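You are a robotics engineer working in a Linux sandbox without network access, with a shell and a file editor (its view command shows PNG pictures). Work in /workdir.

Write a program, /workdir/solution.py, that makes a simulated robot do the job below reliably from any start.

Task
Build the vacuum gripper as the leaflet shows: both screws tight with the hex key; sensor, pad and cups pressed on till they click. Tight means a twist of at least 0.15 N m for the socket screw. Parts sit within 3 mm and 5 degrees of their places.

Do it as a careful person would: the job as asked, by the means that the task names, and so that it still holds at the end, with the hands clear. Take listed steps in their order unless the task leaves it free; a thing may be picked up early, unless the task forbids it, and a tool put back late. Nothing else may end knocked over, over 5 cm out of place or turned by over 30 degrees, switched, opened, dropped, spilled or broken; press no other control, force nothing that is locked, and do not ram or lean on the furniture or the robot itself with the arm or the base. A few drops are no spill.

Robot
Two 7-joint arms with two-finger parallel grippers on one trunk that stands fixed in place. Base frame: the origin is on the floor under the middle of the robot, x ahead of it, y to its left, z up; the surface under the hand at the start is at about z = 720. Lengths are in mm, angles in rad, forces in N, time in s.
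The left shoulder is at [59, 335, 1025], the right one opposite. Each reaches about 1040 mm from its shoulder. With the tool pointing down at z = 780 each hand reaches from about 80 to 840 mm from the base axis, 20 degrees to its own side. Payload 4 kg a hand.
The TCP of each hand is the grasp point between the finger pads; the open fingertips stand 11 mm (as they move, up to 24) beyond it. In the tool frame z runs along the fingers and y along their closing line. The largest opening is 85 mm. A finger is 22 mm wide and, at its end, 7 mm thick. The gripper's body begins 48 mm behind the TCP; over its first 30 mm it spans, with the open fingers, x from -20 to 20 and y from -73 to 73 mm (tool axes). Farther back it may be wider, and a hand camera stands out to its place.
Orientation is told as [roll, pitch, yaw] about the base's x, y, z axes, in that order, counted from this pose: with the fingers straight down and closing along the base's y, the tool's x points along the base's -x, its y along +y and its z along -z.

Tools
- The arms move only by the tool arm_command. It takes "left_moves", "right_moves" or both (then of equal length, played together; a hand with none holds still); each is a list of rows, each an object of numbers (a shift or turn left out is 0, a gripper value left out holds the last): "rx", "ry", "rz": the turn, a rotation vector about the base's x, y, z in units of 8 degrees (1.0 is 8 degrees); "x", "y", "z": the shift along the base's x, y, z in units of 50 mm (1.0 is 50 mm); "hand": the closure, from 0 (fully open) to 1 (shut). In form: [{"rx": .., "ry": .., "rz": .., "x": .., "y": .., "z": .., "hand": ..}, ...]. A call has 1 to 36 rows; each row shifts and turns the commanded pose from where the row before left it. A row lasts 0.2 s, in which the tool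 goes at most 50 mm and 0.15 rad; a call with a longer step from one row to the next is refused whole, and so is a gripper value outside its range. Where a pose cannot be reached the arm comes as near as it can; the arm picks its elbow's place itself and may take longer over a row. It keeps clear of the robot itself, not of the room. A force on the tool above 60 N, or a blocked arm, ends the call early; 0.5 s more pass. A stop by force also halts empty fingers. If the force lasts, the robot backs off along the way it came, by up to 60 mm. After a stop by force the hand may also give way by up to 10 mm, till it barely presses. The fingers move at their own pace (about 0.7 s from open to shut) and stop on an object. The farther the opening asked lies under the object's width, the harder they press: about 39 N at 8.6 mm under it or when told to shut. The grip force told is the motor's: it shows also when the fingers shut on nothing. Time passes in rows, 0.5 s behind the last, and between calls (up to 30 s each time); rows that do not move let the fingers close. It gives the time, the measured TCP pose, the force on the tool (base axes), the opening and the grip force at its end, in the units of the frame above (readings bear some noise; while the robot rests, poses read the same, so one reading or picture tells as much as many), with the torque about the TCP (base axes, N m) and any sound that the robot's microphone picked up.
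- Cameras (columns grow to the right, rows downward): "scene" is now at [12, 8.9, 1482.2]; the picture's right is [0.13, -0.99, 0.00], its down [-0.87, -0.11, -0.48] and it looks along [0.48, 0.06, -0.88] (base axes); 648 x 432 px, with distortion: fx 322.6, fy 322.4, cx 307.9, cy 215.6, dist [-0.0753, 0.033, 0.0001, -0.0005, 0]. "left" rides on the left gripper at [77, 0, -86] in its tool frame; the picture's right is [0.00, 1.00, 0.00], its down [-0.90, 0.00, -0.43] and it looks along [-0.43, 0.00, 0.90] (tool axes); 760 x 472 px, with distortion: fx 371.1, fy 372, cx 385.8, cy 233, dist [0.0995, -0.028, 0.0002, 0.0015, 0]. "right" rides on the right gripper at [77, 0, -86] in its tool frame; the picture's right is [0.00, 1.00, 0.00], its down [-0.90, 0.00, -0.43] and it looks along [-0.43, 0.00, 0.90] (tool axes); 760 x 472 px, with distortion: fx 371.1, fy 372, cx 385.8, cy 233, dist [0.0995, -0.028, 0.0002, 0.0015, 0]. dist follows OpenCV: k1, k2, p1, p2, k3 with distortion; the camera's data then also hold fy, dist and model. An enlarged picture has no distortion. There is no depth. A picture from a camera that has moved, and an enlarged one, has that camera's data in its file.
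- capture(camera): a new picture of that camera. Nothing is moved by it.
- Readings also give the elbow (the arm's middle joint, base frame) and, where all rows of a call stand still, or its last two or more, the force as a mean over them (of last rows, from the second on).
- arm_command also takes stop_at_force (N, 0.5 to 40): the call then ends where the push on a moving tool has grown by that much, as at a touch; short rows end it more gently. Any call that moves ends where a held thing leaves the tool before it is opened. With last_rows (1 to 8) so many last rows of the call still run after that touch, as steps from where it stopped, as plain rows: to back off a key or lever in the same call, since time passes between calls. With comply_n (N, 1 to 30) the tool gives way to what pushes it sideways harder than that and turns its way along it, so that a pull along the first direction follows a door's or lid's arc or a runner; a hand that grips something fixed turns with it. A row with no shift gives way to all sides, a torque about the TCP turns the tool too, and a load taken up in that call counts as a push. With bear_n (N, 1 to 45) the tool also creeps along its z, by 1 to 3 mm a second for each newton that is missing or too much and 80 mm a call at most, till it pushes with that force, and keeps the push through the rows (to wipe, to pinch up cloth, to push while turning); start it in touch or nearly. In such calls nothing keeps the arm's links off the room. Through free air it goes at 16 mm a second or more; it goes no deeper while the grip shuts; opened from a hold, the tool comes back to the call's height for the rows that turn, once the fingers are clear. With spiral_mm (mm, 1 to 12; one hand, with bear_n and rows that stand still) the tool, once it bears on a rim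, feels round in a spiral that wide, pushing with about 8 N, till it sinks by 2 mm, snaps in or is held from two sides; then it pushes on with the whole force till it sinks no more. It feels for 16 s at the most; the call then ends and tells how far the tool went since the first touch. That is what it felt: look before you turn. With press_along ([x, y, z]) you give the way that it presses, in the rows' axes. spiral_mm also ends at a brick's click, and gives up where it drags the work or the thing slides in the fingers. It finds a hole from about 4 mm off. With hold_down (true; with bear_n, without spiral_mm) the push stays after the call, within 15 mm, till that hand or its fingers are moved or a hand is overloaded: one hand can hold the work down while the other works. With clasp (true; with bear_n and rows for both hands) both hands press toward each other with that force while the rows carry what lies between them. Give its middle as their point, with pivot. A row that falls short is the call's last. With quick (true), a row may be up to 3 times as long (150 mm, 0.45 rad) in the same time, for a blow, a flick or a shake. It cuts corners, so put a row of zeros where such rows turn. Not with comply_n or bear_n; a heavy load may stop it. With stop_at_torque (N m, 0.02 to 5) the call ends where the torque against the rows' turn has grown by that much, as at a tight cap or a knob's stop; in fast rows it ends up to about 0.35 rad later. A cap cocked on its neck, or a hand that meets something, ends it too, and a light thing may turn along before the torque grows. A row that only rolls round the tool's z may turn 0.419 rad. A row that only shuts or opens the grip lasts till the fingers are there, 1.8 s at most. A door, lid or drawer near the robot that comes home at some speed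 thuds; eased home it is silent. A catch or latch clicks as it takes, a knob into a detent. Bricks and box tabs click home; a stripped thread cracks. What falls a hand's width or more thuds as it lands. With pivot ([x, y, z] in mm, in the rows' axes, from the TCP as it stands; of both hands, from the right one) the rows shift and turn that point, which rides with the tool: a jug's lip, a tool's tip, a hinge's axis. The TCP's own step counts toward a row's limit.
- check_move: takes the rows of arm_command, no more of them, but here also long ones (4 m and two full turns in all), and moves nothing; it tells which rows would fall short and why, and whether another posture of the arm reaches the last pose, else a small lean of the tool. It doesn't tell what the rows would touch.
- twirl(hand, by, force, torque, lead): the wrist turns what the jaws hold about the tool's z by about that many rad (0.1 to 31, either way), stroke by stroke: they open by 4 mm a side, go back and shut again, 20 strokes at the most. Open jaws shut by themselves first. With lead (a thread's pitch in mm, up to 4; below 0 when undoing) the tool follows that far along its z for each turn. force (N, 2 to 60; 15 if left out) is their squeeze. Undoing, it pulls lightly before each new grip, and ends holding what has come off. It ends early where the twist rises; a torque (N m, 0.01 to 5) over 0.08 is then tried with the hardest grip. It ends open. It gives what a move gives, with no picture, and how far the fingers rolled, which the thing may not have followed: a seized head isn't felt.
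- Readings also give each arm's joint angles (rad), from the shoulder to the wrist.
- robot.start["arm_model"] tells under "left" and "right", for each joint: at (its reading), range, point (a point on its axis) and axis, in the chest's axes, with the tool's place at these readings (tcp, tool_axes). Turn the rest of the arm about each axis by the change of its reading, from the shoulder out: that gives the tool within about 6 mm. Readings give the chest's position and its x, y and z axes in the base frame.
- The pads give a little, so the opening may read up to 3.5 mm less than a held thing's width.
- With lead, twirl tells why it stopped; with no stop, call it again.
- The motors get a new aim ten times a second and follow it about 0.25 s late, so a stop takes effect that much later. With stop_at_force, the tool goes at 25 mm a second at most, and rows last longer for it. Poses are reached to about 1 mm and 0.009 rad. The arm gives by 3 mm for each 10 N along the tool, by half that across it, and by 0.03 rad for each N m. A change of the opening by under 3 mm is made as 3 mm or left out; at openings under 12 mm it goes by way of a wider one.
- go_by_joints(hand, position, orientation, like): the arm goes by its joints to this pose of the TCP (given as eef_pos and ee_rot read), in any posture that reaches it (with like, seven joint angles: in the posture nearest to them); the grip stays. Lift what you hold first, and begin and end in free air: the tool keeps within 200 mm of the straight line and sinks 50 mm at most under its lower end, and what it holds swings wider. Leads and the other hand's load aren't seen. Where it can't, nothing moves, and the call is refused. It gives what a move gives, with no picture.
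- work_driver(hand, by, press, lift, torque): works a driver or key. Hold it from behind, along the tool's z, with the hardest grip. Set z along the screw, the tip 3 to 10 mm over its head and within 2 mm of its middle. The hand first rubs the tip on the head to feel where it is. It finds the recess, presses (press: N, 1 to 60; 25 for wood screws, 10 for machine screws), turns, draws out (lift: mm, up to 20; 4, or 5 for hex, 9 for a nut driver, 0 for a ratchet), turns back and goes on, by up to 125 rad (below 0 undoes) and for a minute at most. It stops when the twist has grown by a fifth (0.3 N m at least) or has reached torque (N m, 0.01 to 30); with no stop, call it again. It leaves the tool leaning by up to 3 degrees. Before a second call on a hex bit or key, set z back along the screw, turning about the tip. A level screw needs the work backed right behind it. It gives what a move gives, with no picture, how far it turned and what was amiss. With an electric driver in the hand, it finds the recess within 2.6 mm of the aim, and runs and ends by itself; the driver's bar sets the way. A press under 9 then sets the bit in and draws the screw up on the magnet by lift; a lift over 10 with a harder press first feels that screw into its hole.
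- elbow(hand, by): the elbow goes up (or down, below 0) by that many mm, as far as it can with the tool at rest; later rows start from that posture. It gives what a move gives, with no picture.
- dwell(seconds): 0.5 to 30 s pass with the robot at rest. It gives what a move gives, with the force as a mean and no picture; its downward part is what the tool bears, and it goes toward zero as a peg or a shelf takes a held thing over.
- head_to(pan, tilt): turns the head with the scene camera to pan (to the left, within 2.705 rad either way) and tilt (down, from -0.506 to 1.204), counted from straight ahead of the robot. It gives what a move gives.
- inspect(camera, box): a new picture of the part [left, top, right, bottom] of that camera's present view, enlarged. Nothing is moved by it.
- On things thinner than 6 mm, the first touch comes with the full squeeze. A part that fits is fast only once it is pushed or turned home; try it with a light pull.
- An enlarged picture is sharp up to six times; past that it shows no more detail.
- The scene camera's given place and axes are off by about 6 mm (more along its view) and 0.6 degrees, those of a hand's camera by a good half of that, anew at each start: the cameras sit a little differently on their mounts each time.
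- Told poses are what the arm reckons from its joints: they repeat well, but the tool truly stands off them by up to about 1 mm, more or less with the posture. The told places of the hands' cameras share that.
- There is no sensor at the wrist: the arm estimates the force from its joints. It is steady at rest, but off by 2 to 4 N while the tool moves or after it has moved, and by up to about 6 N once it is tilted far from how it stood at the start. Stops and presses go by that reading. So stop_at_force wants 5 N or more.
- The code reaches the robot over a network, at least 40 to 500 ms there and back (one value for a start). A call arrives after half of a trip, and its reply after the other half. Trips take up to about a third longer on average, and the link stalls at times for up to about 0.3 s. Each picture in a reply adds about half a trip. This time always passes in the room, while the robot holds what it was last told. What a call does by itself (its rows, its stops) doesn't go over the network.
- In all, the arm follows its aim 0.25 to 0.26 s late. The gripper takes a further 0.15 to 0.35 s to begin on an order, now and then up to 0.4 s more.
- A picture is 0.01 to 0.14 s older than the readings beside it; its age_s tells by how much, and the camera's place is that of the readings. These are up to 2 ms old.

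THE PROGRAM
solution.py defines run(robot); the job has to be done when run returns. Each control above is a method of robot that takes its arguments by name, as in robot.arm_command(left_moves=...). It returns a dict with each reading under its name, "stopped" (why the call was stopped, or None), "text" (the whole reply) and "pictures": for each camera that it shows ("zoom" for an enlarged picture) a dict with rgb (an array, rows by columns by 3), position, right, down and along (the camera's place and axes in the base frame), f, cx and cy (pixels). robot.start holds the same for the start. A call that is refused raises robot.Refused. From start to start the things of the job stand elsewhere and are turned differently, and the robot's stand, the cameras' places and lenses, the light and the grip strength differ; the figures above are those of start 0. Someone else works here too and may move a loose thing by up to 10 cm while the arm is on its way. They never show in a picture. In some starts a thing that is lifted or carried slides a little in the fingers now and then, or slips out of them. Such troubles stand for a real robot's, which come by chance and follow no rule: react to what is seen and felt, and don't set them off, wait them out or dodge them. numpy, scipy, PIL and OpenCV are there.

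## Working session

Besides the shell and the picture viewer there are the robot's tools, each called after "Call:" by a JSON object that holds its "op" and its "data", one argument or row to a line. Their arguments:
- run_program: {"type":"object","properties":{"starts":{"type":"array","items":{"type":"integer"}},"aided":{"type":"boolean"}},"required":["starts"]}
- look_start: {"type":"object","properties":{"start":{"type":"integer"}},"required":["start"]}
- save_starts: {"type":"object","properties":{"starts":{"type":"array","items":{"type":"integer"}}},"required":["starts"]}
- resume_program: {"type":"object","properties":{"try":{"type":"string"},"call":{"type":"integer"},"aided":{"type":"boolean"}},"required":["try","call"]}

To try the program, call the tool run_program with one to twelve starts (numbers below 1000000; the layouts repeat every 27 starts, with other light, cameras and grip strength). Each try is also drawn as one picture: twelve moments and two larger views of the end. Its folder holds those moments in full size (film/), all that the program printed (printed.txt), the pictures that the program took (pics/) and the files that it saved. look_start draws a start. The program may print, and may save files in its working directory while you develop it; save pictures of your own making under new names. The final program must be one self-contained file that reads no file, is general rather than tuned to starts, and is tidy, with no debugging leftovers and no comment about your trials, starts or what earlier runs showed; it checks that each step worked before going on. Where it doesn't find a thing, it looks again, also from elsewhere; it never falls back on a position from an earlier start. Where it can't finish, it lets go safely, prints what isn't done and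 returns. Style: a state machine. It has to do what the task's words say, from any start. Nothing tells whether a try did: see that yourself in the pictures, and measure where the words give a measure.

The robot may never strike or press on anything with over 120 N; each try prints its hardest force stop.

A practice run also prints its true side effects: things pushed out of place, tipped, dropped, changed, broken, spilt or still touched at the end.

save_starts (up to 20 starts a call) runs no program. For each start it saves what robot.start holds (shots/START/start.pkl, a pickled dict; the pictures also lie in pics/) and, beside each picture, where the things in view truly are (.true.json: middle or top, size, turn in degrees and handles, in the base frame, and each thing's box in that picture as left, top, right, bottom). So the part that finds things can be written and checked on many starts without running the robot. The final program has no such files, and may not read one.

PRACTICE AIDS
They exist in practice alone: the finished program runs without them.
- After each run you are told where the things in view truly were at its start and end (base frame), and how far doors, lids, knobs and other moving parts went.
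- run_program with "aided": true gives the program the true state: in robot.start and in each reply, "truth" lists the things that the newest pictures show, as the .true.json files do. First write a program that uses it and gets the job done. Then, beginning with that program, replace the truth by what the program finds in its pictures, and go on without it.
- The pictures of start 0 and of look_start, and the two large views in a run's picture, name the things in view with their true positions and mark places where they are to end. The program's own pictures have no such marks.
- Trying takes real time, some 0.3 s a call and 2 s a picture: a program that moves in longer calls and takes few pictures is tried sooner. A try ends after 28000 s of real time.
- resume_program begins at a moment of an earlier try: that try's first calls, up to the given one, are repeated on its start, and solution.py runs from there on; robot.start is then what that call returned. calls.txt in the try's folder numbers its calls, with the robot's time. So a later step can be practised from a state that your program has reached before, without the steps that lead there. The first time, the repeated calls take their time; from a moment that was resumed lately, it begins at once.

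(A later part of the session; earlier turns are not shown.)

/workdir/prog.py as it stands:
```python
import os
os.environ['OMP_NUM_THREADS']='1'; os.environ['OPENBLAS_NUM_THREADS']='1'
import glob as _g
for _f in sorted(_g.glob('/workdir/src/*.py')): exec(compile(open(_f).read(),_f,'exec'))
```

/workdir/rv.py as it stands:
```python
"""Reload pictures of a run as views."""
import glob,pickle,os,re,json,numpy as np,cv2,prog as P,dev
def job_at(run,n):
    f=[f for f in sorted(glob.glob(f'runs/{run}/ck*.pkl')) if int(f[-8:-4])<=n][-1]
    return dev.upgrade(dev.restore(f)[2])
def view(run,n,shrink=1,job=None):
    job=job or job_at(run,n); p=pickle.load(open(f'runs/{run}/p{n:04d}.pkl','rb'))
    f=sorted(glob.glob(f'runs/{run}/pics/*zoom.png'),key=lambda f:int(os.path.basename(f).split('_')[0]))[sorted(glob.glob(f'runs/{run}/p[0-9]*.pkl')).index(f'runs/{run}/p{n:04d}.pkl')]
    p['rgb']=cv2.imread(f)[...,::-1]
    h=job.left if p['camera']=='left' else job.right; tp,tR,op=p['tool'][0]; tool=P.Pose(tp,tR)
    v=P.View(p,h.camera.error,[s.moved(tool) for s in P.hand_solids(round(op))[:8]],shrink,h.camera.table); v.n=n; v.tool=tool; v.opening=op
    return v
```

```bash
cd /workdir && cat src/k_hand.py
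```

```text
# ---------------------------------------------------------------------------------------------
# A hand's skills
# ---------------------------------------------------------------------------------------------

CLUTTER = box(0, 0, 0, 28, 900, 900)
CALIBRATION_VIEWS = ((0, 0.45, 230, 0.4), (1.6, 0.35, 200, 0), (2.4, 0.3, 260, 0),
                     (0, 0.3, 230, -0.4), (-1.6, 0.35, 200, 0), (-2.4, 0.3, 260, 0))
GLARE = 0.75
SEATED = 0.55
PRESS_LIMIT = 52.0
TIGHT_TORQUE = 0.4
HEIGHTS = [[(0, 0, height)] * 2 for height in (90, 120, 160, 200, 250)]
DETOURS = np.random.default_rng(0).uniform((-120, -150, 70), (40, 150, 250), (40, 2, 3))
PROBES = sorted(((1.6 * i + 0.8 * (j % 2), 1.4 * j) for i in range(-5, 6) for j in range(-2, 3)),
                key=lambda p: np.hypot(p[0], 1.5 * p[1]))


class Hand:
    """An arm with its camera.

    held is the thing in the fingers, grip its pose in the tool frame, visit the last one made with it.
    stand and plate are the poses of the stand and the mounted plate as this hand measures them.
    """

    def __init__(self, robot, name):
        self.arm = Arm(robot, name)
        self.camera = Camera(self.arm)
        self.bench = self.other = self.stand = self.plate = None
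        self.held = self.grip = self.visit = None
        self.parked = False

    @property
    def hold(self):
        return self.visit.hold

    # Moving about

    def park(self):
        if not self.parked:
            self.move(self.arm.parking, STROKE)
            self.parked = True

    def travel(self, goal, width=None):
        """Goes to the goal round all that is known to be in the way, once the other hand is parked."""
        self.other.park()
        self.parked = False
        self.move(goal, width)

    def move(self, goal, width):
        arm, route = self.arm, [goal]
        if self.bench:
            obstacles, least = self.surroundings(), np.inf
            ends = [(pose.p, self.gap(obstacles, pose, width or arm.opening)) for pose in (arm.pose, goal)]
            for candidate in self.routes(goal):
                risk = self.risk(candidate, obstacles, ends, width or arm.opening, least)
                least, route = min((least, route), (risk, candidate), key=lambda r: r[0])
                if least <= 0:
                    break
            if least > 18:
                raise Trouble("there is no free way")
        arm.go([(pose, 35 if self.held else 45) for pose in route], width)
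        arm.raise_elbow()

    def routes(self, goal):
        """Routes to the goal: the straight one, then ever higher ones, then detours."""
        arm = self.arm
        yield [goal]
        for shifts in [*HEIGHTS, *DETOURS]:
            corners = [arm.within_reach(end + (x, y, max(TABLE + height - end.p[2], 0)))
                       for end, (x, y, height) in zip((arm.pose, goal), shifts)]
            if not shifts[0][0] or all(np.isfinite(arm.strain(pose.p, pose.R)) for pose in corners):
                yield [*corners, goal]

    def surroundings(self):
        bench = self.bench
        return Obstacles(bench.hurdles(self.held) + bench.fixed([CLUTTER]) + [self.arm.parked_other()])

    def gap(self, obstacles, tool, width, most=25.0):
        gap = clearance(obstacles, tool, width, most)
        return min(gap, obstacles.gap((tool @ self.grip)(self.held.kind.shape.skin), most)) if self.held else gap

    def risk(self, route, obstacles, ends, width, enough):
        """How much nearer than wanted the route comes to an obstacle; near its ends it may come as near as they are."""
        risk = -1.0
        for a, b in zip([self.arm.pose] + route, route):
            for pose in self.arm.between(a, b, 20):
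                wanted = min(24, *(gap - 2 + 0.2 * np.linalg.norm(pose.p - end) for end, gap in ends))
                risk = max(risk, wanted - self.gap(obstacles, pose, width))
                if risk >= enough:
                    return risk
        return risk

    def back_off(self, distance=STANDOFF):
        pose = self.arm.pose
        self.arm.go([(pose + -distance * pose.axis, 15)])

    # Looking

    def calibrate(self, stand):
        """Finds the camera's error, the table's colour and the stand's pose; tells how well they fit."""
        arm, camera, aim = self.arm, self.camera, stand(UP * 40)
        views = []
        for twist, lean, distance, aside in CALIBRATION_VIEWS:
            R = arm.leaning(aim, lean, twist)
            pose = arm.within_reach(Pose(aim - R @ camera.mount(distance * unit([aside, -0.12, 1])), R), 725)
            self.travel(pose + UP * max(0, TABLE + 140 - pose.p[2]), STROKE)
            views.append(camera.shoot(aim, 150))
        camera.table = table_colour(views)
        self.stand, camera.error, share = calibrate(views, stand)
        self.plate = self.stand + UP * PLATE_LEVEL
        return share

    def measure_leaflet(self):
        """Measures the leaflet's lower edge, against which a thing may come to lie."""
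        bench = self.bench
        pose = bench.stand @ bench.leaflet
        view = self.observe(pose.p, 260, 0.25, 300)
        if view:
            shot = Shot(view, pose.p, LEAFLET.radius, screens=bench.fixed(STAND.solids))
            pose, share, _ = fit(LEAFLET, pose, [shot], [16, 12, 8, 5, 3, 2, 1.5, 1], [9, 2, 0, 0, 0, 0.02])
            if share > 0.6:
                bench.leaflet = bench.stand.inverse() @ pose

    def observe(self, point, field, slant=0.5, distance=230, earlier=(), but=(), shrink=1):
        """Takes a picture of the point from another side than the earlier views; None if there is no room for it."""
        sights = [s for s in sight_lines(slant) if all(angle(s, point - v.pose.p) > 1.2 * slant for v in earlier)]
        screens, obstacles = Obstacles(self.bench.screens(*but)), self.surroundings()
        rim = point + 8 * RING[::6]
        options = [(cost + 8 * screens.hide(rim, point - farther * distance * sight).mean() + 3.5 * farther, pose)
                   for farther in (1, 1.2, 1.45)
                   for sight, (cost, pose) in zip(sights, self.camera.vantages(point, sights, farther * distance))]
        free = (pose for cost, pose in sorted(options, key=lambda option: option[0])
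                if cost < 50 and self.gap(obstacles, pose, STROKE) > 24)
        for pose in itertools.islice(free, 3):
            with contextlib.suppress(Trouble):
                self.travel(pose)
                return self.camera.shoot(point, field, shrink)
        return None

    def locate(self, kind, place, *but):
        """The pose of a thing of this kind near the place, from two or three sides; None if there is none."""
        views, pose, value = [], None, 0.0
        for look in range(3):
            view = self.observe(place, kind.field, earlier=views, but=but, shrink=kind.shrink)
            views += [view] if view else []
            if look and views:
                pose, value = recognise(kind, views, place, self.bench, *but)
                if not view or abs(value - kind.proof) > 0.15:
                    break
        return pose if value > kind.proof else None

    def refit(self, thing, pose, slack, frame=np.eye(3), views=None):
        """The thing's pose near the given one, from where the camera is or from these views, and its merit."""
        kind, place = thing.kind, pose(thing.kind.shape.middle)
        views = views or [self.camera.shoot(place, kind.field - 15, kind.shrink)]
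        shots = kind.shots(views, place, self.bench.screens(thing))
        pose = fit(kind.shape, pose, shots, [3.0] + SPANS, slack, frame)[0]
        return pose, merit(kind, pose, shots, GLARE if kind.colour in (black, white) else 0.0)

    def measure_grip(self):
        """Looks how the held thing lies in the fingers; tells how far it has slid. A cup is pressed oval there."""
        arm, thing, kind, shape = self.arm, self.held, self.held.kind, self.held.kind.shape
        self.check_hold()
        tool = arm.pose
        closing = tool.R[:, 1]
        squashed = np.eye(3) - np.outer(closing, closing) * max(1 - arm.opening / 21.7, 0) * (shape is CUP)
        thing.pose = tool @ self.grip
        middle = thing.middle
        before = Pose(middle - squashed @ thing.pose.R @ shape.middle, squashed @ thing.pose.R)
        view = self.camera.shoot(middle, kind.field - 15, kind.shrink)
        sight = unit(middle - view.pose.p)
        frame = np.array([np.cross(closing, sight), closing, sight]).T
        spin, shot = 0.03 if shape is PLATE else 0.005, kind.shots([view], middle, [])[0]

        def doubt(pose):
            """What speaks against a pose: colour that it does not explain, and a turn, which is rarer than a slide."""
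            spill = shot.spill(shape, pose) if kind.round and kind.tint_edges else 0.0
            return 4 * spill + angle(pose.axis, before.axis)

        pose, value = self.refit(thing, before, [1.5, 0.3, 0.2, 0.01, 0.03, spin], frame, [view])
        if value - doubt(pose) < kind.proof + 0.1 or np.linalg.norm(pose(shape.middle) - middle) > 1.5:
            lies = [turn(a * closing) @ before.R for a in np.arange(-0.8, 0.81, 0.1)]
            found = guesses(shape, [shot], middle, [before.R], 8, 8) + guesses(shape, [shot], middle, lies, 8, 8)[:4]
            for guess in [pose] + [onto_fingers(guess, before, tool, view, shape) for _, guess in found]:
                other, better = self.refit(thing, guess, [1.5, 0.3, 1.5, 0.01, 0.06, spin], frame, [view])
                pose, value = max((pose, value), (other, better - 0.06), key=lambda f: f[1] - doubt(f[0]))
        if value < kind.proof - 0.15:
            return 0.0
        thing.pose = Pose(pose.p, Rotation.from_matrix(np.linalg.solve(squashed, pose.R)).as_matrix())
        self.grip = tool.inverse() @ thing.pose
        return np.linalg.norm(pose(shape.skin) - before(shape.skin), axis=1).max()

    def measure_key(self):
        """Finds the tip of the key that is held from behind, by a touch on the bare table and by a look."""
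        arm = self.arm
        spot = np.array([*self.bench.bare_spot(self.held, arm.side, 30)[:2], TABLE])
        R = arm.leaning(spot)
        tool = Pose(spot - R @ self.grip.p, R)
        self.travel(tool + 40 * UP)
        self.check_hold()
        short = arm.feel(tool + -8 * UP, step=4)
        if short > 14:
            short = arm.feel(tool + -8 * UP, step=4)
        arm.rest()
        key = arm.pose @ self.grip
        if short > 2:
            self.grip = arm.pose.inverse() @ (key + UP * (TABLE - key.p[2]))
        arm.go([(arm.pose + 45 * UP, 15)])
        self.check_hold()
        key = arm.pose @ self.grip
        shot = Shot(self.camera.shoot(key.p, 50, 2), key.p, KEY_TIP.radius, screens=[HANDLE.moved(key)])
        guess = guesses(KEY_TIP, [shot], key(KEY_TIP.middle), [key.R], 10, 0)[0][1]
        tip, share, _ = fit(KEY_TIP, guess, [shot], SPANS, [3, 3, 0, 0, 0, 0])
        if share > 0.65 and abs(arm.pose.local(tip.p)[1]) < 2.5:
            self.grip = arm.pose.inverse() @ tip

    def measure_work(self):
        """Measures the mounted plate, or the stand while there is none, from where the camera is."""
        plate = next((thing for thing in self.bench.of_kind(KINDS["plate"]) if thing.seat), None)
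        view = self.camera.shoot(self.plate(UP * 15), 170)
        self.held.pose = self.arm.pose @ self.grip
        if plate:
            # One picture tells little about the distance, so that is left as the stand has it.
            sight = turn(swing(UP, view.pose.p - self.plate.p))
            pose, _ = self.refit(plate, self.stand + UP * PLATE_LEVEL, [1.5, 1.5, 0.3, 0, 0, 0], sight, [view])
            pose, value = self.refit(plate, pose, [0.3, 0.3, 0.1, 0.003, 0.003, 0.02], views=[view])
            if value > 0.25:
                self.plate = plate.pose = pose
        else:
            screens = [s for thing in self.bench.things for s in thing.solids]
            shot = Shot(view, self.stand.p, STAND.radius, screens=screens)
            pose, share, count = fit(STAND, self.stand, [shot], SPANS[1:], [0.7, 0.7, 0.5, 0, 0, 0.005])
            self.plate = (pose if share * count > 25 else self.stand) + UP * PLATE_LEVEL

    def measure_screw(self, screw):
        """Looks at a screw in its hole and at the held key's tip over it, in one picture; gives the screw's top."""
        key = self.held.pose = self.arm.pose @ self.grip
        seated = screw.seat.pose(self.stand + UP * PLATE_LEVEL) + -min(screw.sunk, SCREW_TRAVEL) * UP
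        view = self.camera.shoot((seated(UP * SCREW.height) + key.p) / 2, 75, 2)
        shot = Shot(view, key.p, KEY_TIP.radius, screens=[HANDLE.moved(key)])
        tip, share, _ = fit(KEY_TIP, key, [shot], SPANS, [2, 2, 0, 0, 0, 0])
        if share > 0.8:
            self.grip = self.arm.pose.inverse() @ tip
        pose, value = self.refit(screw, seated, [2, 2, 0, 0, 0, 0], views=[view])
        return (pose if value > SEATED else seated)(UP * SCREW.height)

    # Taking up and putting down

    def still_holds(self):
        """Whether the held thing keeps the fingers from closing as far as they are told."""
        self.arm.rest()
        return self.arm.opening > self.hold.width - self.hold.squeeze + 1.5

    def check_hold(self):
        if not self.still_holds():
            raise Slipped(f"the {self.held.kind.name} is no longer in the fingers")

    def pick(self, thing, visit):
        """Grips the thing as planned, after a last look at it, and lifts it clear."""
        arm, hold = self.arm, visit.hold
        arm.tried.append(visit.tool)
        thing.misses += 1
        self.travel(visit.tool + -STANDOFF * visit.tool.axis, min(visit.opening, STROKE))
        tilts = 0.02 * (min(thing.pose.tilt, np.pi - thing.pose.tilt) > 0.01)
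        pose, value = self.refit(thing, visit.pose, [2, 2, 0.5, tilts, tilts, 0.06])
        thing.sure = False
        if value < thing.kind.proof - 0.1 or np.linalg.norm(pose.p - visit.pose.p) > 4:
            screens, eye = Obstacles(self.bench.screens(thing)), arm.pose(self.camera.mount.p)
            if screens.hide(visit.pose(thing.kind.shape.core), eye).mean() < 0.4:
                raise Trouble(f"the {thing.kind.name} is not seen where it was")
            pose = visit.pose
        tool = pose @ visit.pose.inverse() @ visit.tool
        over_floor = clearance(Obstacles(self.bench.floors()), tool, hold.width, 3)
        if thing.kind.shape is GASKET and over_floor < 3:
            # The fingertips ride over so thin an edge unless they reach almost down to the floor.
            tool += UP * (0.3 - over_floor)
        if not arm.approach(tool):
            self.back_off()
            raise Trouble(f"something is in the way of the fingers at the {thing.kind.name}")
        arm.settle(tool, 0.7)
        missed = tool.local(arm.pose.p) * [1, 0, 1]
        arm.set_width(hold.width - hold.squeeze)
        arm.rest()
        if not -hold.give < arm.opening - hold.width < 3 or arm.read("grip_force") < 2:
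            arm.set_width(visit.opening)
            self.back_off()
            raise Trouble(f"the fingers did not get the {thing.kind.name}")
        self.held, self.grip, self.visit = thing, tool.inverse() @ pose + -missed, visit
        thing.seat, thing.misses = None, 0
        arm.go([(tool + shift, 12) for shift in visit.way])

    def push(self, thing, tool, shift):
        """Pushes the thing along with the shut fingertips, from this tool pose on."""
        arm, clear = self.arm, tool + -STANDOFF * tool.axis
        arm.tried.append(tool)
        self.travel(clear, 0.0)
        thing.sure, thing.misses = False, 0
        if arm.approach(tool):
            arm.approach(tool + shift)
            thing.pose += arm.pose.p - tool.p
            arm.feel(tool)
        arm.go([(clear, 15)])

    def hover(self, goals, height):
        """Brings the held thing over the best of the goals, as it really lies in the fingers; gives the visit."""
        for _ in range(3):
            grips = [(self.grip.inverse(), 0.0, self.hold)]
            visits = (best_visit(self.bench, self.arm, self.held, grips, goals, daring) for daring in DARINGS)
            visit = next((visit for visit in visits if visit), None)
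            if not visit:
                break
            self.visit = visit
            self.arm.tried.append(visit.tool)
            self.travel(visit.tool + UP * height)
            if self.held.kind.shape is KEY or self.measure_grip() < 3:
                return visit
        raise Trouble(f"the {self.held.kind.name} cannot be put there as it lies in the fingers")

    def let_go(self):
        thing, arm = self.held, self.arm
        thing.pose, thing.sure = arm.pose @ self.grip, False
        arm.set_width(self.visit.opening)
        self.held = None
        self.back_off()

    def lay_down(self, poses):
        """Lays the held thing on the table, in the best of these poses."""
        visit = self.hover([(pose, 0.0) for pose in poses], 35)
        tool = visit.pose @ self.grip.inverse() + 0.8 * UP
        if self.arm.feel(tool) > 8:
            self.arm.feel(tool)
        self.let_go()

    def put_aside(self):
        """Lays the held thing on a free spot or, failing that, lowers it there as it is till something touches."""
        arm = self.arm
        for _ in range(3):
            try:
                return self.lay_down(resting_poses(self.bench, self.held))
            except Trouble:
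                if not self.held or not self.still_holds():
                    raise
        room = self.held.kind.shape.radius + 70
        spot = self.bench.bare_spot(self.held, arm.side, room)
        with contextlib.suppress(Trouble):
            self.travel(Pose(spot + UP * room, arm.leaning(spot)))
        arm.approach(arm.pose + UP * (TABLE - arm.pose.p[2]))
        return self.let_go()

    def insert(self, seat):
        """Puts the held thing on its pins or in its hole and lets go. If it meets a rim, it is tried just aside."""
        arm, middle, on_work = self.arm, seat.kind.shape.middle, seat is not KEY_SEAT
        frame = self.plate if on_work else self.stand + UP * PLATE_LEVEL
        visit = self.hover(seat.goals(frame), seat.entry - seat.drops[0] + 22)
        depth = seat.entry - (visit.pose(middle) - seat.pose(frame)(middle))[2]
        closing, goal = unit(visit.tool.R[:, 1] * [1, 1, 0]), visit.pose
        for attempt, (across, along) in enumerate(PROBES[:7 if on_work else 29]):
            if on_work:
                if attempt and self.measure_grip() > 3:
                    raise Slipped(f"the {seat.kind.name} has slid in the fingers")
                self.measure_work()
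                goal = self.plate @ frame.inverse() @ visit.pose
            if self.lower(goal @ self.grip.inverse() + (across * np.cross(closing, UP) + along * closing), depth):
                self.let_go()
                return
            arm.go([(arm.pose + UP * (24 if on_work else 9), 10)])
        raise Trouble(f"the {seat.kind.name} does not go into its place")

    def lower(self, tool, depth):
        """Lowers the held thing straight to this tool pose, guided for the last depth mm; tells if it went in."""
        arm, above = self.arm, tool + UP * (depth + 4)
        if not arm.approach(above):
            return False
        arm.settle(above, 0.35)
        return arm.feel(tool, step=3 if depth < 15 else 5) < depth - min(0.35 * depth, 10)

    # Pressing and screwing

    def pressing_pose(self, thing, seat):
        """The cost and the tool pose for laying the shut fingertips on top of the thing."""
        top = seat.pose(self.plate)(UP * (thing.kind.shape.height + 1))
        tips = np.array([(11 * a, 7 * b, fingertip(0)) for a, b in CORNERS])
        hurdles, options = Obstacles(self.bench.hurdles(thing)), [(np.inf, None)]
        for lean, twist in itertools.product(np.arange(0, 0.45, 0.05), np.arange(-4, 5) * np.pi / 8):
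            R = self.arm.leaning(top, lean, twist)
            lowest = np.average(tips, 0, np.exp(-(tips @ R[2]) / 0.4))
            pose = Pose(top - R @ lowest, R)
            if clearance(hurdles, pose, 0, 4) > 3:
                options.append((self.arm.strain(pose.p + 15 * UP, R) + (lean / 0.12) ** 2, pose))
        return min(options, key=lambda option: option[0])

    def press(self, tool):
        """Presses down with the shut fingertips, in small steps, till there is a click; tells if there was one."""
        arm = self.arm
        self.travel(tool + UP * 25, 0.0)
        arm.rest()
        if arm.approach(tool + UP * 5):
            arm.settle(tool + UP * 5)
        arm.rest()
        idle, pushed = arm.force, np.zeros(3)
        if arm.feel(tool + -7 * UP, step=2.5) > 0.8:
            for _ in range(12):
                arm.rest()
                load = arm.force - idle
                if "snap" in arm.sounds or load[2] > PRESS_LIMIT - 4:
                    break
                # Under load the arm gives way sideways too, which would jam the part: the steps make up for it.
                step = np.array([*(0.22 * load[:2]), -min(2.2, 0.3 * (PRESS_LIMIT - load[2]))])
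                pushed += step
                if arm.play([dict(zip("xyz", map(float, step / 50)))]):
                    pushed[:] = 0
                    break
        arm.play([dict(zip("xyz", map(float, shift / 50))) for shift in (-pushed, 12 * UP, 25 * UP)])
        return "snap" in arm.sounds

    def over_screw(self, tip, twist=0.0):
        """The most upright tool pose within reach that has the held key's tip at this point."""
        arm = self.arm
        for lean in np.arange(0, 0.2, 0.004):
            R = arm.leaning(tip, lean, twist)
            tool = Pose(tip - R @ self.grip.p, R)
            if np.linalg.norm(tool.p - WRIST_TO_TCP * tool.axis - arm.shoulder) < 730:
                break
        return tool

    def drive(self, screw):
        """Turns the screw in with the held key, and keeps track of how far it has sunk; tells if it got tight.

        From the third try on, the key is set on a little aside.
        """
        arm = self.arm
        self.travel(arm.within_reach(self.over_screw(screw.pose(UP * SCREW.height) + 40 * UP), 729))
        self.check_hold()
        loose = self.measure_screw(screw) + UP * min(screw.sunk, SCREW_TRAVEL)
        aside = 0.55 * np.array(PROBES[max(screw.drives - 1, 0) % 7])
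        tip = loose + (*aside, 6 - min(screw.sunk, SCREW_TRAVEL - 2))
        screw.drives += 1
        if not arm.approach(self.over_screw(tip)):
            self.back_off()
            raise Trouble("the key met something over the screw")
        for _ in range(8):
            twist = wrap(lean_and_yaw(arm.pose.R)[1] - arm.azimuth(loose) - np.pi)
            arm.settle(self.over_screw(tip, twist))
            stopped = arm.call("work_driver", hand=arm.name, by=90, press=10, lift=5, torque=TIGHT_TORQUE)
            screw.sunk += arm.reply["turned"] * SCREW_PITCH / (2 * np.pi)
            if stopped:
                break
            tip = arm.pose(self.grip.p) + 4.5 * UP
        down = screw.sunk > SCREW_TRAVEL - 1 or arm.pose(self.grip.p)[2] < loose[2] - SCREW_TRAVEL - 2
        self.back_off(35)
        return "twist has" in (stopped or "") and down


def onto_fingers(guess, before, tool, view, shape):
    """A guess at a held thing's pose, slid along the line of sight to where it is nearest to its last pose."""
    middle = guess(shape.middle)
    ray = unit(middle - view.pose.p)
    shift = (before(shape.middle) - middle) @ ray * ray
    shift -= (middle + shift - before(shape.middle)) @ tool.R[:, 1] * tool.R[:, 1]
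    return guess + shift
```

```bash
cd /workdir && cat t26.py | head -40; nproc; (timeout 550 python3 t54.py > v/t54.txt 2>&1 &) ; (timeout 550 python3 -u mock.py 016_start3 260 3 0.12 > v/mock.txt 2>&1 &); sleep 200; cat v/t54.txt; tail -20 v/mock.txt
```

```text
"""Monte Carlo: things dropped near the fixtures; is there a plan?"""
import sys,time,pickle
from prog import *
import prog as P
from multiprocessing import Pool
LF=pickle.load(open('leaf.pkl','rb'))
class Rb: start=None
def scene(seed):
    r=np.random.default_rng(seed)
    B=Bench(Pose((r.choice([595,645,695]),r.choice([-80,-30,20]),720)),Pose(*LF[0])); plate=B.stand+UP*PLATE_LEVEL
    seat=SEATS[r.choice([2,3,3,4,5,7,9,11,13,15,17])]
    for s in SEATS[:SEATS.index(seat)]:
        t=Thing(s.kind,s.pose(plate)); t.seat=s; B.things.append(t)
    B.things.append(Thing(KINDS['key'],B.stand@KEY_HOME))
    kind=seat.kind; shape=kind.shape; ob=B.obstacles()
    while True:
        u=r.random()
        xy=r.uniform(-85,85,2) if u<0.6 else r.uniform((-70,-470),(30,-290)) if u<0.72 else r.uniform((-130,-290),(130,330))
        tilt=r.choice([t for t in RESTING_TILTS[kind.name] if (kind.name,t) not in(('screw',1.75),('cup',1.75))]+[np.pi]*(kind.name in('cup','pad')))
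        R=turn(UP*r.uniform(0,6.28))@turn([tilt,0,0]); place=B.stand((*xy,0))
        pose=Pose(place-R@shape.middle,R); pose=pose+UP*(B.floor_under(place)+0.2-pose(shape.skin)[:,2].min())
        if ob.gap(pose(shape.skin))<0.1: continue
        if 0.5<tilt<3 and r.random()<0.5:
            d=unit(np.cross(pose.axis,UP))*r.choice([-1,1])
            for _ in range(30):
                q=pose+d
                if ob.gap(q(shape.skin))<0.1 or B.floor_under(q(shape.middle))!=B.floor_under(place): break
                pose=q
        t=Thing(kind,pose); B.things.append(t); return B,t,seat
def one(seed):
    arms=[Arm(Rb,'left'),Arm(Rb,'right')]
    B,t,seat=scene(seed); t0=time.time(); res='NONE'
    for d in DARES:
        c=plan(B,arms,t,[],daring=d)
        if np.isfinite(c[0]): res=f'd{d} w{c[1].hold.width}'; break
    return seed,res,f"{seed} {t.kind.name} at {B.stand.local(t.middle).round()} tilt{np.degrees(t.pose.tilt):.0f}@{np.degrees(np.arctan2(t.pose.axis[1],t.pose.axis[0])):.0f} stand{B.stand.p[:2]} {res} t{time.time()-t0:.0f}"
DARES=getattr(P,'DARINGS',(0,1.5,3.5))
if __name__=='__main__':
    seeds=eval(sys.argv[1]); out=[]
    for s,res,txt in Pool(2).imap(one,seeds):
2
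3 collar <763.6 76.4 728.0 t92@-89 y1> 0.73 sheet gap 0.9
    0.0 [inf None None] 1s
    0.4 [13.93 (left at <763.6 76.4 728.0 t92@-89 y-180> tool <749.7 70.6 749.0 t165@6 y0> w10.0 way1) (left at <447.8 -95.7 729.2 t90@-120 y150> tool <438.4 -96.0 753.1 t180@-120 y-30> w10.0 way1)] 1s
6 cup <787.7 -73.8 738.7 t180@34 y0> 1.08 sheet gap 9.1
    0.0 [inf None None] 1s
    0.4 [inf None None] 2s
    1.0 [17.85 (left at <787.7 -73.8 738.7 t180@34 y-71> tool <783.2 -61.3 743.9 t126@-71 y-71> w20 way1) (left at <438.7 97.2 733.5 t100@-120 y60> tool <440.1 99.6 747.5 t154@-120 y60> w20 way1)] 2s
21 cup <770.3 -112.9 738.7 t180@29 y-0> 0.9 sheet gap 4.2
    0.0 [inf None None] 1s
    0.4 [inf None None] 1s
    1.0 [inf None None] 2s
    push [right <775.0 -133.1 761.5 t163@90 y136> [-23.   55.4   0. ]]
5 spring <741.4 182.1 720.0 t0@-65 y-0> 0.79 sheet gap 2.0
    0.0 [inf None None] 2s
    0.4 [7.81 (left at <741.4 182.1 720.0 t0@0 y175> tool <726.5 183.4 748.3 t162@-5 y-5> w14 way1) (left at <544.9 19.8 780.7 t0@0 y120> tool <537.4 32.8 809.0 t162@-60 y-60> w14 way1)] 2s
19 gasket <732.4 -98.1 757.1 t49@0 y-57>
    0.0 [inf None None] 0s
    0.4 [8.28 (right at <732.4 -98.1 757.1 t49@0 y-57> tool <741.7 -104.6 773.7 t144@94 y24> w62 way1) (right at <694.4 -80.5 769.5 t0@0 y-0> tool <694.4 -89.8 787.4 t124@90 y90> w62 way1)] 1s
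17 collar <704.0 14.6 720.0 t0@-87 y0>
    0.0 [inf None None] 3s
    0.4 [inf None None] 3s
    1.0 [inf None None] 5s
    push None
[79 433s] pick: the screw is not seen where it was
[117 433s] lay_down: the fingers have closed further on the part
[275 433s] pick: the spring is not seen where it was
[291 433s] pick: the fingers did not get the spring
[302 433s] pick: the spring is not seen where it was
[313 433s] pick: the spring is not seen where it was
[443 433s] pick: the collar is not seen where it was
[469 433s] pick: the collar is not seen where it was
[546 433s] fasten: the cup at (50, -50) did not click
[607 433s] The gripper is built.
```

```bash
cd /workdir && awk 'length>120 {print FILENAME": "FNR": "length}' src/*.py; cp -r src src_031 && cat src/*.py > solution.py && cp solution.py solution_031.py && python3 -c "import solution; print('ok')" && python3 -m pyflakes solution.py 2>&1 | head; python3 - <<'E'
base=405000
want=[0,5,8,9,10,11,13,14,16,18,21,23]
print([ (base+i*17011)//27*27+w for i,w in enumerate(want)])
E
```

```text
ok
python3.13: No module named pyflakes
[405000, 422015, 439028, 456039, 473050, 490061, 507073, 524084, 541096, 558108, 575121, 592133]
```

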